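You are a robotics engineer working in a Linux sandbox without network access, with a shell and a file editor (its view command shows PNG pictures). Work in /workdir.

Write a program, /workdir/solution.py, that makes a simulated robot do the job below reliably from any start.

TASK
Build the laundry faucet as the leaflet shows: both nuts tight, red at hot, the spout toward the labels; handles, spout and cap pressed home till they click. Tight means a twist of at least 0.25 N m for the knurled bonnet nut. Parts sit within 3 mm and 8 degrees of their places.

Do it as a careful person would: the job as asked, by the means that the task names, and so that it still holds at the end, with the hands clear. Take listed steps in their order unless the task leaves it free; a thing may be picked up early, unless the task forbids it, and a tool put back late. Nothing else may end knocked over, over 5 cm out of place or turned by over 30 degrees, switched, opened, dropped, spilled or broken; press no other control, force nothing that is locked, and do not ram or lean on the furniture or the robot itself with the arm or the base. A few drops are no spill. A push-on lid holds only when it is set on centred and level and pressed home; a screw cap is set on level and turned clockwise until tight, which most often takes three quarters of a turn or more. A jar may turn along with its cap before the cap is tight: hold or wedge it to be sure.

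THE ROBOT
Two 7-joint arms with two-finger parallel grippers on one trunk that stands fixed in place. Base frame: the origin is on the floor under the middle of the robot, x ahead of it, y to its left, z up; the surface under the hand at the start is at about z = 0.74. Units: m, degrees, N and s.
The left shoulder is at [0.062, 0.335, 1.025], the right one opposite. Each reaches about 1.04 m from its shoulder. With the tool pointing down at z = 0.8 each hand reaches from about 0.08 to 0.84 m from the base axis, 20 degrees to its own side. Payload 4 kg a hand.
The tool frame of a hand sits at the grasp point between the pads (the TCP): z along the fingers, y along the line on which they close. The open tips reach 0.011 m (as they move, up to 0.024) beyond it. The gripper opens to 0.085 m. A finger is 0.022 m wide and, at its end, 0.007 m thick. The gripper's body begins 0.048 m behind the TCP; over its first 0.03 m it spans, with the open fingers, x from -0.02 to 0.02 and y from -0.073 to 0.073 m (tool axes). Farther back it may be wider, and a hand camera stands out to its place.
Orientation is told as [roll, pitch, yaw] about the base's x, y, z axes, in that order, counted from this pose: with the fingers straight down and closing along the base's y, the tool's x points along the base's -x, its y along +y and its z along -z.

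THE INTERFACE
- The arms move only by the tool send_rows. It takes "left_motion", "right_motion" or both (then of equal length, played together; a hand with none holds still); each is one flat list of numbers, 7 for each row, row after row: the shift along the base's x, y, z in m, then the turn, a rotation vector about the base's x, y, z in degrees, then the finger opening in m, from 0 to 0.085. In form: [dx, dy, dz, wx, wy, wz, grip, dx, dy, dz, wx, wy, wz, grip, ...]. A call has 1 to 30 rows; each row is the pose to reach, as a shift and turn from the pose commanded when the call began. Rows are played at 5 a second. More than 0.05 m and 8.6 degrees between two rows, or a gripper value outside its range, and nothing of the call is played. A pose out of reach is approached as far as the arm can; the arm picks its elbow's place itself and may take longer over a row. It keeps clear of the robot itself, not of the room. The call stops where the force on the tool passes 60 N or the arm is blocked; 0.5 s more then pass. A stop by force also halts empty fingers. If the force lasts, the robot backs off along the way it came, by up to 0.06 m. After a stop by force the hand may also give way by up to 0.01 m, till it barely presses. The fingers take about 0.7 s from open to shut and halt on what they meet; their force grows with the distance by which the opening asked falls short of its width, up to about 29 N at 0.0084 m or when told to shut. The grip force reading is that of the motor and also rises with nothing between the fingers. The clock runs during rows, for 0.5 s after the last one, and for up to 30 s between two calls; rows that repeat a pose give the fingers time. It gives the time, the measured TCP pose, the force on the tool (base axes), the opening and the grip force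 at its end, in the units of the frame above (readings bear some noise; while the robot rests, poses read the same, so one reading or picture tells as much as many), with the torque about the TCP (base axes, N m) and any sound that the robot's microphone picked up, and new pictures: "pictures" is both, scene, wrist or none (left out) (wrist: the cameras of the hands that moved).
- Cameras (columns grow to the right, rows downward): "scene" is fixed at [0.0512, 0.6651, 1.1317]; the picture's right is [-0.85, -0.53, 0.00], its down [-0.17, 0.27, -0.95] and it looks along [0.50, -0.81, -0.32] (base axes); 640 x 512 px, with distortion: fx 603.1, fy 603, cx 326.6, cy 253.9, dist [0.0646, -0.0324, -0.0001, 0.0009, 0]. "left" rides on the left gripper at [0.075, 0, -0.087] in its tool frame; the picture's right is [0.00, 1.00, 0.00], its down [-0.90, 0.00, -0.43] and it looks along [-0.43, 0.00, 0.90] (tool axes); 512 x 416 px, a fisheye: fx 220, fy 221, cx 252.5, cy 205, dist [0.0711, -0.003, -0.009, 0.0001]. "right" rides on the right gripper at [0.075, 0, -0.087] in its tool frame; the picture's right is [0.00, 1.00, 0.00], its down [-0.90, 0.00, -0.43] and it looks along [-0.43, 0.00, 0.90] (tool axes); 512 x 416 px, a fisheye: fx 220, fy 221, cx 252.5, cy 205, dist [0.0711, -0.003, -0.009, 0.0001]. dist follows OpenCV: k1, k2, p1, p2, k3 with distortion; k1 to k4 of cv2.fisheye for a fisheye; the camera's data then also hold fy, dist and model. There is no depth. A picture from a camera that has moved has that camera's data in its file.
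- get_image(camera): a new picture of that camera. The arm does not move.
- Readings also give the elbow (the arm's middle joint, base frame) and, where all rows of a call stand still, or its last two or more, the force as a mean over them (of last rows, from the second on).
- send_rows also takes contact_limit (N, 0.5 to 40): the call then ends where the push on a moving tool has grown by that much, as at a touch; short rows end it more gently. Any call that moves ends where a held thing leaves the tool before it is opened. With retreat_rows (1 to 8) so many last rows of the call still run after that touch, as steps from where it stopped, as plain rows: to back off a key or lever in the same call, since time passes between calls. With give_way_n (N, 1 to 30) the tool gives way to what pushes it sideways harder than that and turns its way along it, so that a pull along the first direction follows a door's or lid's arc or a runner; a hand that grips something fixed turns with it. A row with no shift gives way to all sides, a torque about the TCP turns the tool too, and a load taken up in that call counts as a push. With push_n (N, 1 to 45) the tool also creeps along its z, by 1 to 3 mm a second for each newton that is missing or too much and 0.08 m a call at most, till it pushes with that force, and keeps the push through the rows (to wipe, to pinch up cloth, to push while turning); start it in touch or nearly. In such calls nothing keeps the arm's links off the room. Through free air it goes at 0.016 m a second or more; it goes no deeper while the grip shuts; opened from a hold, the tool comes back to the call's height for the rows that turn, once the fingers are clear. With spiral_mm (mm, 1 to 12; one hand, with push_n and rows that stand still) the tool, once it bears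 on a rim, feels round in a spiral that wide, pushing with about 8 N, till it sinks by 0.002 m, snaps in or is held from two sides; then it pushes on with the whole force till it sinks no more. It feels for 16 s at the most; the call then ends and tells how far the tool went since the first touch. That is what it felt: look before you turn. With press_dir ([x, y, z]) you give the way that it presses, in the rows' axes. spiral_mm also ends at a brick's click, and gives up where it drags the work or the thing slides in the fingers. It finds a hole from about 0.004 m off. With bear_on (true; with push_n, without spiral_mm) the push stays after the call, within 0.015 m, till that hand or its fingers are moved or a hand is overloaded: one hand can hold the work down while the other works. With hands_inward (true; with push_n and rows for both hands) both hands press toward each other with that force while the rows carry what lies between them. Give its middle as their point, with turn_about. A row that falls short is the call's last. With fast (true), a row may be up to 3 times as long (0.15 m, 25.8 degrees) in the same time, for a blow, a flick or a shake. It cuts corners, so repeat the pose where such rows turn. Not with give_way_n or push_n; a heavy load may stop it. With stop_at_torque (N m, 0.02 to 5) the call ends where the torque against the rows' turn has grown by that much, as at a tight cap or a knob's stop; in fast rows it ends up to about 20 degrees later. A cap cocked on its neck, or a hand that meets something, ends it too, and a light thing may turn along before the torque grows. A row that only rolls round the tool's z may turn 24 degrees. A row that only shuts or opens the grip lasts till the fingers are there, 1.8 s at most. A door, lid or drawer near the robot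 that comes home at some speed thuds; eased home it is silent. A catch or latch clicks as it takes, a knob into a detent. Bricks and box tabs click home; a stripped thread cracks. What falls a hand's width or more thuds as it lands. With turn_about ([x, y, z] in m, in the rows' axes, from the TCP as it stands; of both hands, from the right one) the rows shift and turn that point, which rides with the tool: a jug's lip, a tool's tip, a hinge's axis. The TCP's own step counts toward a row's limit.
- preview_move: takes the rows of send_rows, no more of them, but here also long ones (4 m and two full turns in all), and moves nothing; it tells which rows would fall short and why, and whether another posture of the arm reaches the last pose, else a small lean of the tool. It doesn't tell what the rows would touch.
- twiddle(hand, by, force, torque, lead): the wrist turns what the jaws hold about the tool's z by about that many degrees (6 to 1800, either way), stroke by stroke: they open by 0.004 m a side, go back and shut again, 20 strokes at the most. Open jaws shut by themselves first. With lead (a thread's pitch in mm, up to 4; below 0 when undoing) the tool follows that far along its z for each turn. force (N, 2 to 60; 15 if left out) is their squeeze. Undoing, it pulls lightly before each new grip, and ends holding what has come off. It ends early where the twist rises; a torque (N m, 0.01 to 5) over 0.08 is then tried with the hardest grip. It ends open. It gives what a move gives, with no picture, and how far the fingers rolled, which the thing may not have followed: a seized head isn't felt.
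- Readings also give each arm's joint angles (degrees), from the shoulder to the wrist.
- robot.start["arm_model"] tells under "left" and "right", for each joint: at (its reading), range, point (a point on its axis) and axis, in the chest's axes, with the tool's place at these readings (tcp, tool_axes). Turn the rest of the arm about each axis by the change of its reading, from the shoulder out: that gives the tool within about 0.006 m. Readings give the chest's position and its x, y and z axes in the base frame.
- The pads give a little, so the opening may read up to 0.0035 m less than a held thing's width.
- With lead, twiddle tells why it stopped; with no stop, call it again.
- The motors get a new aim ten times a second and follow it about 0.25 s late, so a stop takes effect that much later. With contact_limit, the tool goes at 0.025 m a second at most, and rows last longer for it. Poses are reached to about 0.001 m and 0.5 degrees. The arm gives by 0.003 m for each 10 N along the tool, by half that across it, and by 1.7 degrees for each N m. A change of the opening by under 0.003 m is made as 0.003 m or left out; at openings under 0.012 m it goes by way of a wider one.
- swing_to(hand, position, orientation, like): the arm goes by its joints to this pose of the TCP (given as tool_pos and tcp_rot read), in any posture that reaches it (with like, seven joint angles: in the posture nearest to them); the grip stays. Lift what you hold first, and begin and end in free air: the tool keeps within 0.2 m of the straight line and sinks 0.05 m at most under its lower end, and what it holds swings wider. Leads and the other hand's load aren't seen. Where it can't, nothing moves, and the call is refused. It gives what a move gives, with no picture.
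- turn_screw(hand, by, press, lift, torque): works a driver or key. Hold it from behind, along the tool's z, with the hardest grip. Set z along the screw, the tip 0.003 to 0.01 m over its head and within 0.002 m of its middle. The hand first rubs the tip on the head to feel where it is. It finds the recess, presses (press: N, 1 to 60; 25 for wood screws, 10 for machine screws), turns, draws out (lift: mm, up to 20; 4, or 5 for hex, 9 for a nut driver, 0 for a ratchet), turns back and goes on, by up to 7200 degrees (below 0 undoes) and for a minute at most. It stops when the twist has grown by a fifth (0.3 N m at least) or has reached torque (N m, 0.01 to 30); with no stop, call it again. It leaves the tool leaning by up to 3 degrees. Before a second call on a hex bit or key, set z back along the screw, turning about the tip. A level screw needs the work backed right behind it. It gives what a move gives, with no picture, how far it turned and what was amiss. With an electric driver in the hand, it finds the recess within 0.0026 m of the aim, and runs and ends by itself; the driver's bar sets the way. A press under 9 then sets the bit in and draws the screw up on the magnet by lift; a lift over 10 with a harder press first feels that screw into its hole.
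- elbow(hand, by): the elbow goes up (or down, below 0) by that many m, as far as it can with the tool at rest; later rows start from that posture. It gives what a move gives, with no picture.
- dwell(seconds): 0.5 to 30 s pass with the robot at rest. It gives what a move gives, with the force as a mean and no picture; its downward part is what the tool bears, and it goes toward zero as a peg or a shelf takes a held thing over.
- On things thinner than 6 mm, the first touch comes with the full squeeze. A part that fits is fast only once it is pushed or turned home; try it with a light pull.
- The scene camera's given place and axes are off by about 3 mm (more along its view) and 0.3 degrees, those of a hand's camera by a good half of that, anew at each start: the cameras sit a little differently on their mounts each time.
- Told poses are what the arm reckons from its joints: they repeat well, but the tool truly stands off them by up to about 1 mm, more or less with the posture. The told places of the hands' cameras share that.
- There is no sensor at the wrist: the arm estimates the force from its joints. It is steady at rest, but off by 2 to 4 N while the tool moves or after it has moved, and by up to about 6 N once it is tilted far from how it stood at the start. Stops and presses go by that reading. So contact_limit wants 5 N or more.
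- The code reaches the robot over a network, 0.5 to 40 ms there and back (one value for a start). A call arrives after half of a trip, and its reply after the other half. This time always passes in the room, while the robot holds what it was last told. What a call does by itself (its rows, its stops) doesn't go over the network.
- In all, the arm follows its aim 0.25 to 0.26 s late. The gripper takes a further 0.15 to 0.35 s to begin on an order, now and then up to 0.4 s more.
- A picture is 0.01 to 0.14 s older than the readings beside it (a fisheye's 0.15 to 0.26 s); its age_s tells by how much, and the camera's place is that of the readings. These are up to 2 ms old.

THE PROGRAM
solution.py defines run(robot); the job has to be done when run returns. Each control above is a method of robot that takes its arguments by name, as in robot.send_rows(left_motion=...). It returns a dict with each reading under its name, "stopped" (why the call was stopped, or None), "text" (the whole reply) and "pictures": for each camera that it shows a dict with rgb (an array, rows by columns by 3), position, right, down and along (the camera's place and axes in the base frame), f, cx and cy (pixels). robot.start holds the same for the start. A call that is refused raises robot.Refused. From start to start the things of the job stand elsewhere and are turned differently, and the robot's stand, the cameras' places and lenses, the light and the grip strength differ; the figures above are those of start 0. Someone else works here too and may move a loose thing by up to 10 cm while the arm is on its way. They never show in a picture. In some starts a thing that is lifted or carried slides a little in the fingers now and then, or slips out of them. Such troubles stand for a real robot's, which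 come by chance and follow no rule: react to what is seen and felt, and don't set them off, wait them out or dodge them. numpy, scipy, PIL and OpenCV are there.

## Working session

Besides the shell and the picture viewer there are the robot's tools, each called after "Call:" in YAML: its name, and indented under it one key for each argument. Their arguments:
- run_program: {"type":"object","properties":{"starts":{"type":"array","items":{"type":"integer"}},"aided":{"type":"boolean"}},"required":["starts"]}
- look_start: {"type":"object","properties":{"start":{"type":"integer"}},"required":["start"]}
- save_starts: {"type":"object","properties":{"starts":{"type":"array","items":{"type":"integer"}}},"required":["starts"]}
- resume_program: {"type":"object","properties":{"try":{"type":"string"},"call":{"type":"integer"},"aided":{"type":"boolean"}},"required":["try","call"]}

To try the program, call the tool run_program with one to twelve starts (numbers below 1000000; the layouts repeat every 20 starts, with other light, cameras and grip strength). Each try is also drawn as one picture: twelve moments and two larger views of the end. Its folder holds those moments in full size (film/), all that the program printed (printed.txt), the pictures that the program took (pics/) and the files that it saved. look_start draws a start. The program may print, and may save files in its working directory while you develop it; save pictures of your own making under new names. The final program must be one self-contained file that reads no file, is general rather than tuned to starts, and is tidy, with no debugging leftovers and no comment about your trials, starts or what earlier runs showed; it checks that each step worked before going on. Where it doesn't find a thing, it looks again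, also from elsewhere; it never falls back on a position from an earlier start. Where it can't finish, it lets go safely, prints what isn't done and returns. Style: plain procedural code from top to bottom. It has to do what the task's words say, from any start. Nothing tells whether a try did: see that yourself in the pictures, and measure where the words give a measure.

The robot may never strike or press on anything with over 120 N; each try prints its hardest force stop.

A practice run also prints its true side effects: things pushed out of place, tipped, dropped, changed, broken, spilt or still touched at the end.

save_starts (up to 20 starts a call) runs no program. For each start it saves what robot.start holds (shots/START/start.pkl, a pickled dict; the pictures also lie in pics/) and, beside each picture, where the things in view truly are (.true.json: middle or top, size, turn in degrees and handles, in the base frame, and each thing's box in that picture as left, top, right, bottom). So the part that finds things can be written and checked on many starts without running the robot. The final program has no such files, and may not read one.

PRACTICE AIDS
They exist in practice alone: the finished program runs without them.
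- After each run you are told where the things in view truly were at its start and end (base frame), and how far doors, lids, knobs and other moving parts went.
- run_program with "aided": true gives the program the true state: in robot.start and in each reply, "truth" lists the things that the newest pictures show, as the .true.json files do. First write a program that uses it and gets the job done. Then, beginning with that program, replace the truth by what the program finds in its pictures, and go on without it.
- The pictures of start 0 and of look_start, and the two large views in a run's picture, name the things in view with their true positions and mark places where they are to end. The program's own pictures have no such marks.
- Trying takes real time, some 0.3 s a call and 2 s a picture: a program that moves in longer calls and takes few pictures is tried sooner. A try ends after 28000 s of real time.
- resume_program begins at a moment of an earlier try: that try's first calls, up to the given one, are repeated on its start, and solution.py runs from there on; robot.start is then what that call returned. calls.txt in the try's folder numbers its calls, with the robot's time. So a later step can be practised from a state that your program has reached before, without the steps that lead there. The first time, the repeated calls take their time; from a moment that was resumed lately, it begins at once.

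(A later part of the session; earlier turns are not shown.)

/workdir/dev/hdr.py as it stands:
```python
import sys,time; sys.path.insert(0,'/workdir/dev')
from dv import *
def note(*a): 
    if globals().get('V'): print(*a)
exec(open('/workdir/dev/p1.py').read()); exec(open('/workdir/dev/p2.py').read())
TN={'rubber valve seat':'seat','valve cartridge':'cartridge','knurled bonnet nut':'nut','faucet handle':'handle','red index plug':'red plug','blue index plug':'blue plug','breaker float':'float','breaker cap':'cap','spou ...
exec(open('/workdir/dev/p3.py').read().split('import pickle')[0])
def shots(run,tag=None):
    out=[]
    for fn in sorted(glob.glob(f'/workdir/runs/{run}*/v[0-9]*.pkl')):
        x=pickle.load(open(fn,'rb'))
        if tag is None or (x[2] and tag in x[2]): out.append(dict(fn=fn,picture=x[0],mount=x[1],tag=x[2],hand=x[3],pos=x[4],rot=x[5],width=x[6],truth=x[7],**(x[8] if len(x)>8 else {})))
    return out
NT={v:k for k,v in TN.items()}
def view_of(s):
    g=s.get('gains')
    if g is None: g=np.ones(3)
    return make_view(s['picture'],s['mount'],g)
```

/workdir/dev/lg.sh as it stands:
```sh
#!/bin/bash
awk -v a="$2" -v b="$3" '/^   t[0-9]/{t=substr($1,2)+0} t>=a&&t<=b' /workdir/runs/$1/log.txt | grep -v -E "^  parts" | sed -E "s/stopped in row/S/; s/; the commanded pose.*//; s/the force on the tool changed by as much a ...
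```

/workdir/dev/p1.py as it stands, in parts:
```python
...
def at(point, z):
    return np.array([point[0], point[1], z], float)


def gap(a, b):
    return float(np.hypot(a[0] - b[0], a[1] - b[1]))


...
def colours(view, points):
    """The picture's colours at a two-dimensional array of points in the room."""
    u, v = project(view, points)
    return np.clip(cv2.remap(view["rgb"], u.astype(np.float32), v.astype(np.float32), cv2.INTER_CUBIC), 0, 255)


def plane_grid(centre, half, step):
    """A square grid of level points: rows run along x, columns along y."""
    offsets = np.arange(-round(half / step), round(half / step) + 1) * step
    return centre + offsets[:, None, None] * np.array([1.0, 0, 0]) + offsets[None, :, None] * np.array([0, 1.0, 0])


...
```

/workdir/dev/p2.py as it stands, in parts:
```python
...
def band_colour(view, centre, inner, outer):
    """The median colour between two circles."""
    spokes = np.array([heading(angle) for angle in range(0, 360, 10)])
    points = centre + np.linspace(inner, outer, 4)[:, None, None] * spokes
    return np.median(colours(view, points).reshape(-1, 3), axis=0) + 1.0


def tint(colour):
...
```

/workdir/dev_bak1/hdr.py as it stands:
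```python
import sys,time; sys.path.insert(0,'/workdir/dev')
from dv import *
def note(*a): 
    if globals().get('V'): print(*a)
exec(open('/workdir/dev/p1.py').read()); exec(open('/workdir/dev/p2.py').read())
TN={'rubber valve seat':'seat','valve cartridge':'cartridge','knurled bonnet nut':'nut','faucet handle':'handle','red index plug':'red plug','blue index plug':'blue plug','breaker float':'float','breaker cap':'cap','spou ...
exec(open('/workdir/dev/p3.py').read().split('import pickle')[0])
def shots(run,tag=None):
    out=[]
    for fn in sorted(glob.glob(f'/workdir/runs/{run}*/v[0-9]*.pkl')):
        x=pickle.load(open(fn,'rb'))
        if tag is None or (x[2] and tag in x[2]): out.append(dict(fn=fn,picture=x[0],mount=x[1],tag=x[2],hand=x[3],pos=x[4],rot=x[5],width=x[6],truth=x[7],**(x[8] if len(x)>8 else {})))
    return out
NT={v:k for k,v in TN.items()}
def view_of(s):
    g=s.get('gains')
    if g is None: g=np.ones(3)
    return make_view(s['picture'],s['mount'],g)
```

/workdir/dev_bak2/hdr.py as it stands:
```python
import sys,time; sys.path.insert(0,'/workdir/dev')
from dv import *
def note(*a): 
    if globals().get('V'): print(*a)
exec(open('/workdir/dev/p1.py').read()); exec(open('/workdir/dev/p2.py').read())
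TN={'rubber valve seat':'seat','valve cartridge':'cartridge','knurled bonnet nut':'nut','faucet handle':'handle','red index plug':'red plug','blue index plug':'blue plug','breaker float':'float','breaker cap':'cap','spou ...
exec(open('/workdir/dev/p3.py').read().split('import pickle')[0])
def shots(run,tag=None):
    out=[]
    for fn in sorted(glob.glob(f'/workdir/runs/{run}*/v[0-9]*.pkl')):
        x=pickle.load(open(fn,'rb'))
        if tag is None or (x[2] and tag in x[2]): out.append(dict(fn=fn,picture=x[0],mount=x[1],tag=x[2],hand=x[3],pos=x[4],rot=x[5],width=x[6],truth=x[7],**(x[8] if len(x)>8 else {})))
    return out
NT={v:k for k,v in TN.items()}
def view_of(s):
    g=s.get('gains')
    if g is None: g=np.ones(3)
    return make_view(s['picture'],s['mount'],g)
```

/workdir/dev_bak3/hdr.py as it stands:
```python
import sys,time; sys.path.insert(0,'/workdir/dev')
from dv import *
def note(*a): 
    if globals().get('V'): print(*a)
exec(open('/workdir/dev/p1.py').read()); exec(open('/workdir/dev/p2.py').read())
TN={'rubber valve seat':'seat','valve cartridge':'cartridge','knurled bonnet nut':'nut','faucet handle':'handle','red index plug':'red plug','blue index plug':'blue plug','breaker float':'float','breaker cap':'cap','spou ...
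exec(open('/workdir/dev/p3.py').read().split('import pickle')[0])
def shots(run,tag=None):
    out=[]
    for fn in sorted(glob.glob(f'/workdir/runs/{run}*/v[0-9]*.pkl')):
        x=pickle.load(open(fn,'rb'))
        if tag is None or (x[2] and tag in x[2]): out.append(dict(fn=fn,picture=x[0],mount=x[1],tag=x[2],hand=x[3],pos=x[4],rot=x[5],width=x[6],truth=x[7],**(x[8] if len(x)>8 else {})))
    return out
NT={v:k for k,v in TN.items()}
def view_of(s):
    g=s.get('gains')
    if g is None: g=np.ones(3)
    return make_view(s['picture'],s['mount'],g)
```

Call:
run_program:
  starts: [512,533,554,575,596,617,638,659,662,684,700,728]
  aided: true

```text
start 512: the program ran to its end; ended at 686 s after 351 calls; force stops 0; side effects: none; picture: runs/031_start512/film.png
truly, at the start (base frame, m): faucet body middle [0.58, 0.052, 0.776], turned 177.0 degrees; rubber valve seat middle [0.481, 0.381, 0.748], turned -89.0 degrees; valve cartridge middle [0.546, 0.382, 0.764], turned -89.0 degrees; red index plug middle [0.497, -0.169, 0.752], turned -93.0 degrees; rubber valve seat middle [0.482, 0.296, 0.748], turned -89.0 degrees; valve cartridge middle [0.547, 0.297, 0.764], turned -89.0 degrees; blue index plug middle [0.494, -0.229, 0.752], turned -93.0 degrees; spout collar middle [0.701, -0.189, 0.753], turned -93.0 degrees; breaker float middle [0.632, -0.185, 0.755], turned -93.0 degrees; knurled bonnet nut middle [0.614, 0.383, 0.752], turned -89.0 degrees; faucet handle middle [0.689, 0.384, 0.758], turned -89.0 degrees; knurled bonnet nut middle [0.615, 0.298, 0.752], turned -89.0 degrees; faucet handle middle [0.69, 0.299, 0.758], turned -89.0 degrees; swing spout middle [0.624, -0.315, 0.786], turned -93.0 degrees; breaker cap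 middle [0.561, -0.197, 0.76], turned -93.0 degrees; teal valve tray middle [0.587, 0.347, 0.746], turned -89.0 degrees
truly, at the end (base frame, m): faucet body middle [0.571, 0.05, 0.776], turned 177.0 degrees; valve cartridge middle [0.521, 0.053, 0.821], turned 7.0 degrees; red index plug middle [0.497, -0.169, 0.752], turned -93.0 degrees; blue index plug middle [0.494, -0.229, 0.752], turned -93.0 degrees; spout collar middle [0.572, 0.05, 0.801], turned 174.0 degrees; breaker float middle [0.632, -0.185, 0.755], turned -93.0 degrees; knurled bonnet nut middle [0.622, 0.047, 0.812], turned -34.0 degrees; faucet handle middle [0.623, 0.048, 0.842], turned -2.0 degrees; knurled bonnet nut middle [0.521, 0.052, 0.812], turned -71.0 degrees; faucet handle middle [0.629, 0.322, 0.758], turned -95.0 degrees; swing spout middle [0.624, -0.315, 0.786], turned -93.0 degrees; breaker cap middle [0.561, -0.197, 0.76], turned -93.0 degrees; teal valve tray middle [0.587, 0.347, 0.746], turned -89.0 degrees; teal spout tray middle [0.599, -0.244, 0.757], turned -93.0 degrees; hand towel middle [0.177, -0.632, 0.996], its own corners [[0.358, -0.622, 0.824], [0.008, -0.627, 0.824], [0.0, -0.653, 0.852], [0.343, -0.646, 0.852]], 7% lying open
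Not done: handle (cold), red plug (hot), blue plug (cold), spout (middle), float (middle), cap (middle)

start 533: the program ran to its end; ended at 799 s after 439 calls; force stops 0; side effects: none; picture: runs/031_start533/film.png
truly, at the start (base frame, m): faucet body middle [0.595, -0.057, 0.776], turned 87.0 degrees; rubber valve seat middle [0.476, 0.31, 0.748], turned -90.0 degrees; valve cartridge middle [0.541, 0.309, 0.764], turned -90.0 degrees; red index plug middle [0.477, -0.327, 0.752], turned -82.0 degrees; rubber valve seat middle [0.475, 0.225, 0.748], turned -90.0 degrees; valve cartridge middle [0.54, 0.224, 0.764], turned -90.0 degrees; blue index plug middle [0.486, -0.386, 0.752], turned -82.0 degrees; spout collar middle [0.682, -0.307, 0.753], turned -82.0 degrees; breaker float middle [0.612, -0.317, 0.755], turned -82.0 degrees; knurled bonnet nut middle [0.609, 0.309, 0.752], turned -90.0 degrees; faucet handle middle [0.684, 0.309, 0.758], turned -90.0 degrees; knurled bonnet nut middle [0.608, 0.224, 0.752], turned -90.0 degrees; faucet handle middle [0.683, 0.224, 0.758], turned -90.0 degrees; swing spout middle [0.629, -0.446, 0.786], turned -82.0 degrees; breaker cap middle [0.545, -0.342, 0.76], turned -82.0 degrees; teal spout tray middle [0.591, -0.381, 0.757], turned -82.0 degrees
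truly, at the end (base frame, m): faucet body middle [0.585, -0.048, 0.776], turned 88.0 degrees; red index plug middle [0.583, -0.1, 0.857], turned -84.0 degrees; blue index plug middle [0.588, 0.003, 0.857], turned -84.0 degrees; spout collar middle [0.586, -0.049, 0.801], turned -84.0 degrees; knurled bonnet nut middle [0.583, -0.099, 0.812], turned -124.0 degrees; faucet handle middle [0.583, -0.1, 0.842], turned -92.0 degrees; knurled bonnet nut middle [0.587, 0.002, 0.812], turned -121.0 degrees; faucet handle middle [0.588, 0.002, 0.842], turned -92.0 degrees; swing spout middle [0.647, -0.052, 0.834], turned 87.0 degrees; breaker cap middle [0.585, -0.048, 0.878], turned -84.0 degrees; teal valve tray middle [0.581, 0.274, 0.746], turned -90.0 degrees; teal spout tray middle [0.591, -0.381, 0.757], turned -82.0 degrees
The faucet is built.

start 554: the program ran to its end; ended at 804 s after 450 calls; force stops 0; side effects: none; picture: runs/031_start554/film.png
truly, at the start (base frame, m): faucet body middle [0.521, -0.016, 0.776], turned 104.0 degrees; rubber valve seat middle [0.433, 0.299, 0.748], turned -94.0 degrees; valve cartridge middle [0.498, 0.295, 0.764], turned -94.0 degrees; red index plug middle [0.438, -0.253, 0.752], turned -82.0 degrees; rubber valve seat middle [0.427, 0.215, 0.748], turned -94.0 degrees; valve cartridge middle [0.492, 0.21, 0.764], turned -94.0 degrees; blue index plug middle [0.446, -0.312, 0.752], turned -82.0 degrees; spout collar middle [0.643, -0.234, 0.753], turned -82.0 degrees; breaker float middle [0.573, -0.244, 0.755], turned -82.0 degrees; knurled bonnet nut middle [0.566, 0.29, 0.752], turned -94.0 degrees; faucet handle middle [0.641, 0.285, 0.758], turned -94.0 degrees; knurled bonnet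 nut middle [0.56, 0.205, 0.752], turned -94.0 degrees; faucet handle middle [0.634, 0.2, 0.758], turned -94.0 degrees; swing spout middle [0.589, -0.373, 0.786], turned -82.0 degrees; breaker cap middle [0.506, -0.268, 0.76], turned -82.0 degrees; teal valve tray middle [0.535, 0.257, 0.746], turned -94.0 degrees
truly, at the end (base frame, m): faucet body middle [0.521, -0.016, 0.776], turned 104.0 degrees; red index plug middle [0.533, -0.065, 0.857], turned -69.0 degrees; blue index plug middle [0.509, 0.033, 0.857], turned -68.0 degrees; spout collar middle [0.522, -0.016, 0.801], turned -68.0 degrees; knurled bonnet nut middle [0.509, 0.034, 0.812], turned -98.0 degrees; faucet handle middle [0.533, -0.065, 0.842], turned -81.0 degrees; knurled bonnet nut middle [0.533, -0.065, 0.812], turned -104.0 degrees; faucet handle middle [0.509, 0.033, 0.842], turned -81.0 degrees; swing spout middle [0.581, -0.001, 0.834], turned 104.0 degrees; breaker cap middle [0.521, -0.016, 0.878], turned -69.0 degrees; teal spout tray middle [0.552, -0.307, 0.757], turned -82.0 degrees; teal valve tray middle [0.535, 0.257, 0.746], turned -94.0 degrees; hand towel middle [0.127, -0.682, 0.996], its own corners [[0.308, -0.672, 0.824], [-0.042, -0.677, 0.824], [-0.05, -0.703, 0.852], [0.293, -0.696, 0.852]], 7% lying open
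The faucet is built.

start 575: the program ran to its end; ended at 798 s after 422 calls; force stops 0; side effects: none; picture: runs/031_start575/film.png
truly, at the start (base frame, m): faucet body middle [0.492, -0.082, 0.776], turned -16.0 degrees; rubber valve seat middle [0.44, 0.184, 0.748], turned -84.0 degrees; valve cartridge middle [0.505, 0.191, 0.764], turned -84.0 degrees; red index plug middle [0.463, -0.283, 0.752], turned -94.0 degrees; rubber valve seat middle [0.449, 0.099, 0.748], turned -84.0 degrees; valve cartridge middle [0.514, 0.106, 0.764], turned -84.0 degrees; blue index plug middle [0.459, -0.343, 0.752], turned -94.0 degrees; spout collar middle [0.667, -0.306, 0.753], turned -94.0 degrees; breaker float middle [0.597, -0.302, 0.755], turned -94.0 degrees; knurled bonnet nut middle [0.573, 0.198, 0.752], turned -84.0 degrees; faucet handle middle [0.647, 0.206, 0.758], turned -84.0 degrees; knurled bonnet nut middle [0.582, 0.113, 0.752], turned -84.0 degrees; faucet handle middle [0.656, 0.121, 0.758], turned -84.0 degrees; swing spout middle [0.586, -0.431, 0.786], turned -94.0 degrees; breaker cap middle [0.526, -0.312, 0.76], turned -94.0 degrees; teal valve tray middle [0.549, 0.16, 0.746], turned -84.0 degrees
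truly, at the end (base frame, m): faucet body middle [0.492, -0.081, 0.776], turned -16.0 degrees; red index plug middle [0.443, -0.068, 0.857], turned 162.0 degrees; blue index plug middle [0.541, -0.096, 0.857], turned 160.0 degrees; spout collar middle [0.492, -0.081, 0.801], turned 160.0 degrees; breaker float middle [0.492, -0.081, 0.874], turned 159.0 degrees; knurled bonnet nut middle [0.444, -0.067, 0.812], turned -32.0 degrees; faucet handle middle [0.541, -0.096, 0.842], turned -9.0 degrees; knurled bonnet nut middle [0.541, -0.095, 0.812], turned -38.0 degrees; faucet handle middle [0.443, -0.068, 0.842], turned -9.0 degrees; swing spout middle [0.475, -0.141, 0.834], turned -16.0 degrees; breaker cap middle [0.492, -0.081, 0.878], turned 159.0 degrees; teal spout tray middle [0.563, -0.36, 0.757], turned -94.0 degrees; teal valve tray middle [0.549, 0.16, 0.746], turned -84.0 degrees; blue tape gun middle [0.561, 0.594, 0.769], turned 10.0 degrees
The faucet is built.

start 596: the program ran to its end; ended at 772 s after 433 calls; force stops 0; side effects: none; picture: runs/031_start596/film.png
truly, at the start (base frame, m): faucet body middle [0.623, -0.052, 0.776], turned -97.0 degrees; rubber valve seat middle [0.465, 0.315, 0.748], turned -95.0 degrees; valve cartridge middle [0.53, 0.309, 0.764], turned -95.0 degrees; red index plug middle [0.438, -0.293, 0.752], turned -87.0 degrees; rubber valve seat middle [0.457, 0.231, 0.748], turned -95.0 degrees; valve cartridge middle [0.522, 0.225, 0.764], turned -95.0 degrees; blue index plug middle [0.441, -0.353, 0.752], turned -87.0 degrees; spout collar middle [0.643, -0.293, 0.753], turned -87.0 degrees; breaker float middle [0.573, -0.296, 0.755], turned -87.0 degrees; knurled bonnet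 nut middle [0.598, 0.303, 0.752], turned -95.0 degrees; faucet handle middle [0.672, 0.296, 0.758], turned -95.0 degrees; knurled bonnet nut middle [0.59, 0.218, 0.752], turned -95.0 degrees; faucet handle middle [0.665, 0.211, 0.758], turned -95.0 degrees; swing spout middle [0.578, -0.426, 0.786], turned -87.0 degrees; breaker cap middle [0.504, -0.315, 0.76], turned -87.0 degrees; teal valve tray middle [0.567, 0.271, 0.746], turned -95.0 degrees
truly, at the end (base frame, m): faucet body middle [0.601, -0.034, 0.776], turned -93.0 degrees; red index plug middle [0.604, 0.017, 0.857], turned -90.0 degrees; blue index plug middle [0.599, -0.085, 0.857], turned -89.0 degrees; spout collar middle [0.601, -0.035, 0.801], turned -89.0 degrees; knurled bonnet nut middle [0.599, -0.085, 0.812], turned -129.0 degrees; faucet handle middle [0.604, 0.017, 0.842], turned -101.0 degrees; knurled bonnet nut middle [0.604, 0.017, 0.812], turned -125.0 degrees; faucet handle middle [0.599, -0.085, 0.842], turned -100.0 degrees; swing spout middle [0.539, -0.03, 0.834], turned -93.0 degrees; breaker cap middle [0.601, -0.034, 0.878], turned -90.0 degrees; teal spout tray middle [0.546, -0.357, 0.757], turned -87.0 degrees; teal valve tray middle [0.567, 0.271, 0.746], turned -95.0 degrees
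The faucet is built.

start 617: the program ran to its end; ended at 637 s after 327 calls; force stops 0; side effects: none; picture: runs/031_start617/film.png
truly, at the start (base frame, m): faucet body middle [0.434, -0.066, 0.776], turned -21.0 degrees; rubber valve seat middle [0.377, 0.266, 0.748], turned -86.0 degrees; valve cartridge middle [0.442, 0.27, 0.764], turned -86.0 degrees; red index plug middle [0.38, -0.301, 0.752], turned -77.0 degrees; rubber valve seat middle [0.383, 0.181, 0.748], turned -86.0 degrees; valve cartridge middle [0.448, 0.186, 0.764], turned -86.0 degrees; blue index plug middle [0.393, -0.36, 0.752], turned -77.0 degrees; spout collar middle [0.582, -0.265, 0.753], turned -77.0 degrees; breaker float middle [0.513, -0.281, 0.755], turned -77.0 degrees; knurled bonnet nut middle [0.51, 0.276, 0.752], turned -86.0 degrees; faucet handle middle [0.584, 0.281, 0.758], turned -86.0 degrees; knurled bonnet nut middle [0.516, 0.191, 0.752], turned -86.0 degrees; faucet handle middle [0.591, 0.196, 0.758], turned -86.0 degrees; swing spout middle [0.54, -0.408, 0.786], turned -77.0 degrees; breaker cap middle [0.449, -0.311, 0.76], turned -77.0 degrees; teal valve tray middle [0.484, 0.239, 0.746], turned -86.0 degrees
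truly, at the end (base frame, m): faucet body middle [0.434, -0.065, 0.776], turned -21.0 degrees; valve cartridge middle [0.482, -0.083, 0.821], turned -17.0 degrees; red index plug middle [0.38, -0.301, 0.752], turned -77.0 degrees; blue index plug middle [0.393, -0.36, 0.752], turned -77.0 degrees; spout collar middle [0.435, -0.065, 0.801], turned 172.0 degrees; breaker float middle [0.513, -0.281, 0.755], turned -77.0 degrees; knurled bonnet nut middle [0.387, -0.047, 0.812], turned -35.0 degrees; faucet handle middle [0.584, 0.281, 0.758], turned -86.0 degrees; knurled bonnet nut middle [0.482, -0.083, 0.812], turned -38.0 degrees; faucet handle middle [0.387, -0.047, 0.842], turned -16.0 degrees; swing spout middle [0.54, -0.408, 0.786], turned -77.0 degrees; breaker cap middle [0.449, -0.311, 0.76], turned -77.0 degrees; teal spout tray middle [0.497, -0.346, 0.757], turned -77.0 degrees
The robot refused a move: it found no way there; nothing moved
Not done: handle (cold), red plug (hot), blue plug (cold), spout (middle), float (middle), cap (middle)

start 638: the program ran to its end; ended at 807 s after 441 calls; force stops 0; side effects: none; picture: runs/031_start638/film.png
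truly, at the start (base frame, m): faucet body middle [0.553, -0.066, 0.776], turned 69.0 degrees; rubber valve seat middle [0.501, 0.281, 0.748], turned -94.0 degrees; valve cartridge middle [0.566, 0.276, 0.764], turned -94.0 degrees; red index plug middle [0.479, -0.26, 0.752], turned -90.0 degrees; rubber valve seat middle [0.495, 0.196, 0.748], turned -94.0 degrees; valve cartridge middle [0.56, 0.191, 0.764], turned -94.0 degrees; blue index plug middle [0.479, -0.32, 0.752], turned -90.0 degrees; spout collar middle [0.684, -0.271, 0.753], turned -90.0 degrees; breaker float middle [0.614, -0.271, 0.755], turned -90.0 degrees; knurled bonnet nut middle [0.634, 0.271, 0.752], turned -94.0 degrees; faucet handle middle [0.709, 0.265, 0.758], turned -94.0 degrees; knurled bonnet nut middle [0.627, 0.186, 0.752], turned -94.0 degrees; faucet handle middle [0.702, 0.181, 0.758], turned -94.0 degrees; swing spout middle [0.611, -0.401, 0.786], turned -90.0 degrees; breaker cap middle [0.544, -0.285, 0.76], turned -90.0 degrees; teal valve tray middle [0.603, 0.238, 0.746], turned -94.0 degrees
truly, at the end (base frame, m): faucet body middle [0.553, -0.066, 0.776], turned 69.0 degrees; red index plug middle [0.535, -0.114, 0.857], turned -130.0 degrees; blue index plug middle [0.571, -0.018, 0.857], turned -111.0 degrees; spout collar middle [0.553, -0.066, 0.801], turned -112.0 degrees; knurled bonnet nut middle [0.535, -0.114, 0.812], turned -141.0 degrees; faucet handle middle [0.535, -0.114, 0.842], turned -116.0 degrees; knurled bonnet nut middle [0.571, -0.019, 0.812], turned -137.0 degrees; faucet handle middle [0.571, -0.018, 0.842], turned -123.0 degrees; swing spout middle [0.611, -0.089, 0.834], turned 69.0 degrees; breaker cap middle [0.553, -0.066, 0.878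], turned -121.0 degrees; teal spout tray middle [0.584, -0.331, 0.757], turned -90.0 degrees; teal valve tray middle [0.603, 0.238, 0.746], turned -94.0 degrees
The faucet is built.

start 659: the program ran to its end; ended at 766 s after 426 calls; force stops 0; side effects: none; picture: runs/031_start659/film.png
truly, at the start (base frame, m): faucet body middle [0.482, -0.049, 0.776], turned -108.0 degrees; rubber valve seat middle [0.383, 0.242, 0.748], turned -88.0 degrees; valve cartridge middle [0.448, 0.244, 0.764], turned -88.0 degrees; red index plug middle [0.38, -0.247, 0.752], turned -94.0 degrees; rubber valve seat middle [0.385, 0.157, 0.748], turned -88.0 degrees; valve cartridge middle [0.45, 0.159, 0.764], turned -88.0 degrees; blue index plug middle [0.376, -0.307, 0.752], turned -94.0 degrees; spout collar middle [0.584, -0.273, 0.753], turned -94.0 degrees; breaker float middle [0.514, -0.268, 0.755], turned -94.0 degrees; knurled bonnet nut middle [0.516, 0.246, 0.752], turned -88.0 degrees; faucet handle middle [0.591, 0.248, 0.758], turned -88.0 degrees; knurled bonnet nut middle [0.518, 0.161, 0.752], turned -88.0 degrees; faucet handle middle [0.593, 0.163, 0.758], turned -88.0 degrees; swing spout middle [0.502, -0.397, 0.786], turned -94.0 degrees; breaker cap middle [0.443, -0.277, 0.76], turned -94.0 degrees; teal spout tray middle [0.48, -0.325, 0.757], turned -94.0 degrees
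truly, at the end (base frame, m): faucet body middle [0.482, -0.049, 0.776], turned -108.0 degrees; red index plug middle [0.497, 0.0, 0.857], turned -112.0 degrees; blue index plug middle [0.466, -0.097, 0.857], turned -113.0 degrees; spout collar middle [0.482, -0.05, 0.801], turned -112.0 degrees; breaker float middle [0.482, -0.049, 0.874], turned -113.0 degrees; knurled bonnet nut middle [0.466, -0.098, 0.812], turned -134.0 degrees; faucet handle middle [0.467, -0.097, 0.842], turned -106.0 degrees; knurled bonnet nut middle [0.497, -0.001, 0.812], turned -137.0 degrees; faucet handle middle [0.497, 0.0, 0.842], turned -106.0 degrees; swing spout middle [0.423, -0.029, 0.834], turned -109.0 degrees; breaker cap middle [0.482, -0.049, 0.878], turned -114.0 degrees; teal spout tray middle [0.479, -0.325, 0.757], turned -95.0 degrees; teal valve tray middle [0.489, 0.21, 0.746], turned -88.0 degrees; blue tape gun middle [0.511, 0.644, 0.769], turned 10.0 degrees
The faucet is built.

start 662: the program ran to its end; ended at 779 s after 427 calls; force stops 0; side effects: none; picture: runs/031_start662/film.png
truly, at the start (base frame, m): faucet body middle [0.593, 0.005, 0.776], turned 88.0 degrees; rubber valve seat middle [0.439, 0.35, 0.748], turned -94.0 degrees; valve cartridge middle [0.504, 0.346, 0.764], turned -94.0 degrees; red index plug middle [0.462, -0.179, 0.752], turned -95.0 degrees; rubber valve seat middle [0.434, 0.265, 0.748], turned -94.0 degrees; valve cartridge middle [0.499, 0.261, 0.764], turned -94.0 degrees; blue index plug middle [0.457, -0.239, 0.752], turned -95.0 degrees; spout collar middle [0.665, -0.206, 0.753], turned -95.0 degrees; breaker float middle [0.595, -0.2, 0.755], turned -95.0 degrees; knurled bonnet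 nut middle [0.572, 0.341, 0.752], turned -94.0 degrees; faucet handle middle [0.647, 0.337, 0.758], turned -94.0 degrees; knurled bonnet nut middle [0.567, 0.256, 0.752], turned -94.0 degrees; faucet handle middle [0.642, 0.252, 0.758], turned -94.0 degrees; swing spout middle [0.583, -0.33, 0.786], turned -95.0 degrees; breaker cap middle [0.524, -0.209, 0.76], turned -95.0 degrees; teal valve tray middle [0.542, 0.308, 0.746], turned -94.0 degrees
truly, at the end (base frame, m): faucet body middle [0.593, 0.005, 0.776], turned 88.0 degrees; red index plug middle [0.592, -0.046, 0.857], turned -97.0 degrees; blue index plug middle [0.595, 0.056, 0.857], turned -98.0 degrees; spout collar middle [0.593, 0.004, 0.801], turned -97.0 degrees; knurled bonnet nut middle [0.591, -0.046, 0.812], turned -118.0 degrees; faucet handle middle [0.595, 0.056, 0.842], turned -95.0 degrees; knurled bonnet nut middle [0.595, 0.055, 0.812], turned -131.0 degrees; faucet handle middle [0.592, -0.046, 0.842], turned -95.0 degrees; swing spout middle [0.655, 0.002, 0.834], turned 88.0 degrees; breaker cap middle [0.593, 0.005, 0.878], turned -97.0 degrees; teal valve tray middle [0.542, 0.308, 0.746], turned -94.0 degrees; teal spout tray middle [0.56, -0.258, 0.757], turned -95.0 degrees; hand towel middle [0.127, -0.632, 0.996], its own corners [[0.308, -0.622, 0.824], [-0.042, -0.627, 0.824], [-0.05, -0.653, 0.852], [0.293, -0.646, 0.852]], 7% lying open
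The faucet is built.

start 684: the program ran to its end; ended at 835 s after 456 calls; force stops 0; side effects: none; picture: runs/031_start684/film.png
truly, at the start (base frame, m): faucet body middle [0.387, 0.077, 0.776], turned -41.0 degrees; rubber valve seat middle [0.296, 0.406, 0.748], turned -89.0 degrees; valve cartridge middle [0.361, 0.408, 0.764], turned -89.0 degrees; red index plug middle [0.274, -0.156, 0.752], turned -87.0 degrees; rubber valve seat middle [0.298, 0.321, 0.748], turned -89.0 degrees; valve cartridge middle [0.363, 0.323, 0.764], turned -89.0 degrees; blue index plug middle [0.277, -0.216, 0.752], turned -87.0 degrees; spout collar middle [0.479, -0.155, 0.753], turned -87.0 degrees; breaker float middle [0.409, -0.159, 0.755], turned -87.0 degrees; knurled bonnet nut middle [0.429, 0.409, 0.752], turned -89.0 degrees; faucet handle middle [0.504, 0.41, 0.758], turned -89.0 degrees; knurled bonnet nut middle [0.431, 0.324, 0.752], turned -89.0 degrees; faucet handle middle [0.506, 0.325, 0.758], turned -89.0 degrees; swing spout middle [0.414, -0.288, 0.786], turned -87.0 degrees; breaker cap middle [0.34, -0.177, 0.76], turned -87.0 degrees; teal valve tray middle [0.402, 0.373, 0.746], turned -89.0 degrees
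truly, at the end (base frame, m): faucet body middle [0.388, 0.077, 0.776], turned -41.0 degrees; red index plug middle [0.35, 0.111, 0.857], turned 143.0 degrees; blue index plug middle [0.426, 0.044, 0.857], turned 142.0 degrees; spout collar middle [0.388, 0.078, 0.801], turned 142.0 degrees; breaker float middle [0.387, 0.077, 0.874], turned 143.0 degrees; knurled bonnet nut middle [0.426, 0.044, 0.812], turned -67.0 degrees; faucet handle middle [0.35, 0.111, 0.842], turned -40.0 degrees; knurled bonnet nut middle [0.349, 0.11, 0.812], turned -60.0 degrees; faucet handle middle [0.426, 0.044, 0.842], turned -40.0 degrees; swing spout middle [0.347, 0.03, 0.834], turned -41.0 degrees; breaker cap middle [0.388, 0.077, 0.878], turned 143.0 degrees; teal valve tray middle [0.402, 0.373, 0.746], turned -89.0 degrees; teal spout tray middle [0.382, -0.22, 0.757], turned -87.0 degrees
The faucet is built.

start 700: the program ran to its end; ended at 790 s after 430 calls; force stops 0; side effects: none; picture: runs/031_start700/film.png
truly, at the start (base frame, m): faucet body middle [0.465, -0.07, 0.776], turned 20.0 degrees; rubber valve seat middle [0.351, 0.24, 0.748], turned -93.0 degrees; valve cartridge middle [0.416, 0.236, 0.764], turned -93.0 degrees; red index plug middle [0.351, -0.34, 0.752], turned -83.0 degrees; rubber valve seat middle [0.346, 0.155, 0.748], turned -93.0 degrees; valve cartridge middle [0.411, 0.151, 0.764], turned -93.0 degrees; blue index plug middle [0.358, -0.399, 0.752], turned -83.0 degrees; spout collar middle [0.556, -0.326, 0.753], turned -83.0 degrees; breaker float middle [0.487, -0.334, 0.755], turned -83.0 degrees; knurled bonnet nut middle [0.484, 0.232, 0.752], turned -93.0 degrees; faucet handle middle [0.559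, 0.227, 0.758], turned -93.0 degrees; knurled bonnet nut middle [0.479, 0.147, 0.752], turned -93.0 degrees; faucet handle middle [0.554, 0.142, 0.758], turned -93.0 degrees; swing spout middle [0.5, -0.463, 0.786], turned -83.0 degrees; breaker cap middle [0.419, -0.357, 0.76], turned -83.0 degrees; teal valve tray middle [0.454, 0.199, 0.746], turned -93.0 degrees
truly, at the end (base frame, m): faucet body middle [0.465, -0.07, 0.776], turned 20.0 degrees; red index plug middle [0.418, -0.088, 0.857], turned -149.0 degrees; blue index plug middle [0.513, -0.052, 0.857], turned -151.0 degrees; spout collar middle [0.465, -0.07, 0.801], turned -147.0 degrees; breaker float middle [0.465, -0.07, 0.874], turned -152.0 degrees; knurled bonnet nut middle [0.513, -0.052, 0.812], turned -13.0 degrees; faucet handle middle [0.418, -0.088, 0.842], turned 11.0 degrees; knurled bonnet nut middle [0.417, -0.088, 0.812], turned -14.0 degrees; faucet handle middle [0.513, -0.052, 0.842], turned 17.0 degrees; swing spout middle [0.487, -0.128, 0.834], turned 21.0 degrees; breaker cap middle [0.465, -0.07, 0.878], turned -152.0 degrees; teal spout tray middle [0.463, -0.397, 0.757], turned -83.0 degrees; teal valve tray middle [0.454, 0.199, 0.746], turned -93.0 degrees
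The faucet is built.

start 728: the program ran to its end; ended at 845 s after 457 calls; force stops 0; side effects: none; picture: runs/031_start728/film.png
truly, at the start (base frame, m): faucet body middle [0.615, 0.089, 0.776], turned -158.0 degrees; rubber valve seat middle [0.498, 0.446, 0.748], turned -93.0 degrees; valve cartridge middle [0.563, 0.442, 0.764], turned -93.0 degrees; red index plug middle [0.474, -0.182, 0.752], turned -88.0 degrees; rubber valve seat middle [0.494, 0.361, 0.748], turned -93.0 degrees; valve cartridge middle [0.559, 0.357, 0.764], turned -93.0 degrees; blue index plug middle [0.477, -0.241, 0.752], turned -88.0 degrees; spout collar middle [0.68, -0.183, 0.753], turned -88.0 degrees; breaker float middle [0.61, -0.186, 0.755], turned -88.0 degrees; knurled bonnet nut middle [0.631, 0.439, 0.752], turned -93.0 degrees; faucet handle middle [0.706, 0.434, 0.758], turned -93.0 degrees; knurled bonnet nut middle [0.627, 0.354, 0.752], turned -93.0 degrees; faucet handle middle [0.701, 0.349, 0.758], turned -93.0 degrees; swing spout middle [0.613, -0.316, 0.786], turned -88.0 degrees; breaker cap middle [0.54, -0.204, 0.76], turned -88.0 degrees; teal valve tray middle [0.601, 0.405, 0.746], turned -93.0 degrees
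truly, at the end (base frame, m): faucet body middle [0.58, 0.063, 0.776], turned -158.0 degrees; red index plug middle [0.627, 0.082, 0.857], turned -156.0 degrees; blue index plug middle [0.533, 0.044, 0.857], turned -155.0 degrees; spout collar middle [0.581, 0.063, 0.801], turned -156.0 degrees; breaker float middle [0.58, 0.063, 0.874], turned -156.0 degrees; knurled bonnet nut middle [0.627, 0.082, 0.812], turned 1.0 degrees; faucet handle middle [0.627, 0.082, 0.842], turned 19.0 degrees; knurled bonnet nut middle [0.533, 0.044, 0.812], turned 1.0 degrees; faucet handle middle [0.533, 0.044, 0.842], turned 19.0 degrees; swing spout middle [0.556, 0.12, 0.834], turned -158.0 degrees; breaker cap middle [0.58, 0.063, 0.878], turned -155.0 degrees; hand towel middle [0.177, -0.582, 0.996], its own corners [[0.358, -0.572, 0.824], [0.008, -0.577, 0.824], [0.0, -0.603, 0.852], [0.343, -0.597, 0.852]], 7% lying open; teal spout tray middle [0.582, -0.247, 0.757], turned -88.0 degrees; teal valve tray middle [0.601, 0.405, 0.746], turned -93.0 degrees
The faucet is built.
```

```bash
cd /workdir && for s in 512 617; do echo "=== $s"; awk '/STEP handle hot 0/{p=1} p' runs/031_start$s/log.txt | sed -E "s/stopped in row/S/; s/; the commanded pose.*//; s/the force on the tool changed by as much as was asked/TOUCH/; s/  +/ /g" | cut -c1-190 | head -130 | grep -v "^ t.*w 0.0[58].* 0.[0-9] $"; done
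```

```text
=== 512
STEP handle hot 0
 shot 63 handle survey
 parts [('handle', [0.69, 0.299, 0.744], 0.88)]
 shot 64 handle close
 parts [('handle', [0.688, 0.382, 0.744], 1.0), ('handle', [0.689, 0.299, 0.744], 1.06)]
 measure handle [0.6894 0.2988 0.773 ] d [-0.3 -0.1] dr 0.16 share 0.77 True
 shot 65 handle hover
 hover handle [-1.8 4. ] 18.92 0.21
STEP handle hot 1
 shot 66 handle survey
 parts [('handle', [0.629, 0.321, 0.744], 0.98), ('handle', [0.689, 0.382, 0.744], 0.93)]
 shot 67 handle close
 parts []
 measure handle [0.6282 0.323 0.773 ] d [-1. 2.] dr 0.29 share 0.76 False
 shot 68 handle close
 parts [('handle', [0.629, 0.323, 0.744], 1.0), ('handle', [0.689, 0.384, 0.744], 1.04)]
 measure handle [0.6887 0.3843 0.773 ] d [-0.4 2.3] dr 0.29 share 0.73 True
 shot 69 handle hover
 hover handle [-1.6 -1.6] 18.29 0.84
 t594.0 l [689.1 384.4 776.5] e [-0. -0.4 -0.2] [0.0, -0.1, 90.0] F [0.5, 1.0, 0.5] w 0.0572 0.0 {'contact_limit': 8} 
 t595.9 l [689.1 384.4 776.5] e [-0. -0.4 -0.2] [0.0, -0.1, 90.0] F [0.5, 0.9, 0.5] w 0.038 33.5 
 shot 70 handle lifted
 t597.2 l [688.8 384.5 895.7] e [-0.3 -0.3 -0. ] [0.1, -0.1, 90.0] F [-0.1, 1.0, -0.4] w 0.038 33.9 
 t600.5 l [547.9 51. 895.5] e [ 0.2 -0.7 -0.2] [-0.1, -0.1, 177.5] F [-0.9, 0.9, -0.4] w 0.038 33.7 
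 shot 71 handle aim
 body [ 0.5704 0.0505 177.6504] True 0.78
 mark [ 0.25 -0.43] -0.05 0.61
 t601.6 l [621.3 47.9 895.1] e [ 0. -0.1 -0.6] [-0.1, -0.3, 177.4] F [0.2, 1.1, -0.1] w 0.038 33.6 
 t602.5 l [621.5 48. 893.7] e [0.2 0. 0.2] [-0.1, -0.1, 177.5] F [0.7, 1.5, 0.4] w 0.038 33.2 
 shot 72 handle above
 above 0.42 [0.6214 0.048 0.82 ] 
 t606.4 l [621.5 48.1 860.6] e [0.2 0.1 6.9] [-0.1, -0.1, 177.5] F [-0.7, 0.5, 2.1] w 0.038 33.3 {'contact_limit': 6.0} S 16 (left hand): TOUCH
 FOOT handle 0.8281 True
 t609.1 l [621.3 48. 859.3] e [-0. 0. 18.7] [0.1, 0.7, 177.7] F [-0.1, 1.3, 1.1] w 0.038 33.5 {'contact_limit': 24} heard: snap S 11 (left hand): TOUCH
 shot 73 handle check
 body [ 0.5708 0.0511 177.1479] True 0.72
 check handle [-0.2 -0.3] 0.17 0.73 True
STEP handle cold 0
 shot 74 handle close
 parts []
 measure handle [0.6282 0.3229 0.773 ] d [-0.9 -0.4] dr 0.31 share 0.76 False
 shot 75 handle survey
 parts [('handle', [0.629, 0.322, 0.744], 0.94)]
 shot 76 handle survey
 parts [('handle', [0.629, 0.32, 0.744], 0.85)]
 shot 77 handle survey
 parts [('handle', [0.63, 0.322, 0.744], 0.94)]
 shot 78 handle survey
 parts [('handle', [0.627, 0.322, 0.744], 0.86)]
 shot 79 handle survey
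 parts [('handle', [0.627, 0.321, 0.744], 0.85)]
 shot 80 handle survey
 parts [('handle', [0.63, 0.321, 0.744], 0.98)]
 shot 81 handle survey
 parts []
 shot 82 handle survey
 parts []
 shot 83 handle close
 parts []
 measure handle [0.6282 0.323 0.773 ] d [-1.5 1.8] dr 0.34 share 0.76 False
 shot 84 handle survey
 parts []
 shot 85 handle survey
 parts [('handle', [0.628, 0.324, 0.744], 0.92)]
 shot 86 handle survey
 parts [('handle', [0.63, 0.324, 0.744], 0.95)]
 shot 87 handle survey
 parts []
 shot 88 handle survey
 parts []
 shot 89 handle survey
 parts [('handle', [0.63, 0.324, 0.744], 0.9)]
 shot 90 handle survey
 parts []
 shot 91 handle survey
 parts []
 shot 92 handle fallen survey
 shot 93 handle fallen
 block [0.63 0.3236 0.744 ] 63 [41.6 42. ]
 shot 94 handle fallen survey
 shot 95 handle fallen survey
 shot 96 handle fallen survey
=== 617
STEP handle hot 0
 shot 64 handle close
 parts [('handle', [0.591, 0.197, 0.744], 0.97)]
 measure handle [0.5909 0.1973 0.773 ] d [0.8 0.6] dr 0.38 share 0.73 True
 shot 65 handle hover
 hover handle [-0.2 -0.8] 18.99 0.71
 t543.1 l [591. 196.9 776.4] e [-0.2 -0.2 -0.3] [-0.3, 0.0, 90.0] F [-0.2, -1.0, 2.6] w 0.0561 0.0 {'contact_limit': 8} 
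 t545.0 l [591.2 197.1 776.5] e [-0. 0. -0.2] [0.0, 0.1, 90.0] F [0.7, -1.2, 1.8] w 0.038 37.9 
 shot 66 handle lifted
 t546.3 l [591.4 197.5 896. ] e [0.2 0.4 0.3] [0.0, 0.1, 90.0] F [-0.4, 0.1, -0.8] w 0.038 37.9 
 t549.1 l [316.3 -20.5 896.1] e [-0.5 0.4 0.4] [-0.1, 0.2, 158.6] F [0.0, -0.8, 1.0] w 0.038 37.7 
 shot 67 handle aim
 body [ 0.4349 -0.0647 -20.8666] True 0.61
 mark [0.34 0.04] -0.02 0.68
 t550.3 l [388. -46.6 895.5] e [ 0.1 0. -0.2] [-0.1, 0.2, 159.1] F [-0.5, -0.8, 1.0] w 0.038 37.8 
 t551.2 l [387.9 -46.6 893.3] e [-0. 0. -0.2] [-0.2, 0.2, 159.1] F [-0.1, -0.7, 1.7] w 0.038 37.8 
 shot 68 handle above
 above 0.89 [ 0.3878 -0.0466 0.82 ] 
 t555.0 l [387.2 -46.8 860.8] e [-0.7 -0.2 7.1] [-0.1, 0.1, 159.1] F [-0.7, 0.5, 1.3] w 0.038 37.8 {'contact_limit': 6.0} S 16 (left hand): TOUCH
 FOOT handle 0.8283 True
 t557.5 l [387.4 -46.9 859.3] e [-0.5 -0.3 18.5] [0.1, 0.4, 159.0] F [-2.0, 1.9, 0.8] w 0.0376 38.0 {'contact_limit': 24} heard: snap S 9 (left hand): TOUCH
 shot 69 handle check
 body [ 0.4346 -0.0647 -20.7518] True 0.61
 check handle [0.5 0.1] 0.26 0.79 True
STEP handle cold 0
 shot 70 handle survey
 parts []
 shot 71 handle survey
 parts []
 shot 72 handle survey
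 parts [('handle', [0.584, 0.282, 0.744], 0.69)]
 shot 73 handle close
 parts []
 measure handle [0.5844 0.2817 0.773 ] d [ 0.8 -0.3] dr 0.37 share 0.78 False
 shot 74 handle survey
 parts [('handle', [0.582, 0.282, 0.744], 0.72)]
 shot 75 handle survey
 parts []
 shot 76 handle survey
 parts [('handle', [0.584, 0.281, 0.744], 0.85)]
 shot 77 handle survey
 parts []
 shot 78 handle survey
 parts []
 shot 79 handle close
 parts []
 measure handle [0.5848 0.2821 0.773 ] d [0.7 1. ] dr 0.29 share 0.73 False
 shot 80 handle survey
 parts [('handle', [0.582, 0.281, 0.744], 0.72)]
 shot 81 handle survey
 parts [('handle', [0.583, 0.28, 0.744], 0.75)]
 shot 82 handle survey
 parts [('handle', [0.584, 0.283, 0.744], 0.88)]
 shot 83 handle survey
 parts []
 shot 84 handle survey
 parts []
 shot 85 handle survey
 parts [('handle', [0.584, 0.281, 0.744], 0.9)]
 shot 86 handle survey
 parts []
 shot 87 handle survey
 parts []
 shot 88 handle fallen survey
 shot 89 handle fallen
 block [0.586 0.2836 0.744 ] 117 [42. 42.5]
 shot 90 handle fallen survey
 shot 91 handle fallen
 shot 92 handle fallen survey
 shot 93 handle fallen survey
 shot 94 handle fallen survey
 shot 95 handle fallen survey
 shot 96 handle fallen survey
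 shot 97 handle fallen survey
 shot 98 handle fallen
 block [ 0.4516 -0.31 0.744 ] 135 [31.8 31.8]
FALLEN None
```

```bash
cd /workdir && cat > dev/t_z1.py <<'E'
exec(open('/workdir/dev/hdr.py').read())
from PIL import Image
ims=[]
for run,ns in (('031_start512',(64,67,68,74)),('031_start617',(64,73,79,72))):
    S={int(s['fn'][-7:-4]):s for s in shots(run)}
    for n in ns:
        s=S[n]; v=view_of(s); t=min([t for t in s['truth'] if t['name']=='faucet handle'],key=lambda t:gap(t['centre'],v['origin']))
        c=at(t['centre'],0.773); R=0.0187
        core=band_colour(v,c,0.0005,0.0045); rim=band_colour(v,c,0.78*R,0.92*R)
        print(run,n,core,rim,round(core.mean()/rim.mean(),2),tint(rim),s['gains'])
        ims.append(colours(v,plane_grid(c,0.03,0.03/170)).astype(np.uint8))
Image.fromarray(np.vstack([np.hstack(ims[i:i+4]) for i in range(0,len(ims),4)])).save('/workdir/dev/o.png')
E
python3 dev/t_z1.py; tail -12 runs/031_start617/log.txt | cut -c1-200; tail -5 runs/031_start617/calls.txt | cut -c1-300
```

```text
031_start512 64 [72.36 74.46 76.03] [198.89 197.61 195.49] 0.38 grey [1.02 1.   0.99]
031_start512 67 [57.53 58.56 60.7 ] [189.09 187.17 184.08] 0.32 grey [1.02 1.   0.99]
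031_start512 68 [71.01 71.78 74.56] [189.53 188.91 185.99] 0.39 grey [1.02 1.   0.99]
031_start512 74 [64.26 65.15 66.62] [196.21 194.57 192.05] 0.34 grey [1.02 1.   0.99]
031_start617 64 [149.46 149.87 151.88] [254.6  252.95 251.81] 0.59 grey [1. 1. 1.]
031_start617 73 [208.74 208.74 211.91] [256.   255.98 255.4 ] 0.82 grey [1. 1. 1.]
031_start617 79 [52.77 52.1  51.4 ] [197.67 195.25 189.66] 0.27 grey [1. 1. 1.]
031_start617 72 [183.98 184.34 187.02] [256.   255.96 255.37] 0.72 grey [1. 1. 1.]
   shot 94 handle fallen survey
   t630.1 l [554.5 210.7 989.8] e [-0.1  0.4 -0.2] [0.1, 0.0, 90.0] F [-0.2, -0.6, 0.1] w 0.0581 0.1  
   shot 95 handle fallen survey
   t632.7 l [334.3 -39.4 990.2] e [-0.3  0.3  0.2] [0.1, 0.0, 90.0] F [-0.1, -1.0, 0.3] w 0.0581 0.0  
   shot 96 handle fallen survey
   t634.4 l [ 434.3 -129.3  989.4] e [-0.3  0.4 -0.6] [0.1, -0.1, 90.0] F [0.7, -0.2, 0.0] w 0.0581 0.1  
   shot 97 handle fallen survey
   t635.9 l [ 448.9 -221.2  914.9] e [-2.4 15.6 12.9] [0.1, -0.1, 90.0] F [0.5, -0.6, 1.1] w 0.0581 0.0  
   shot 98 handle fallen
  block [ 0.4516 -0.31    0.744 ] 135 [31.8 31.8]
FALLEN None
   t636.9 l [ 448.4 -221.8  961.8] e [-0.5 -0.6 -0.2] [0.1, 0.1, 90.0] F [0.7, 0.5, 0.3] w 0.0581 0.0  
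322 634.4 s send_rows
323 634.4 s get_image
324 635.9 s send_rows
325 635.9 s get_image
326 636.9 s send_rows
```

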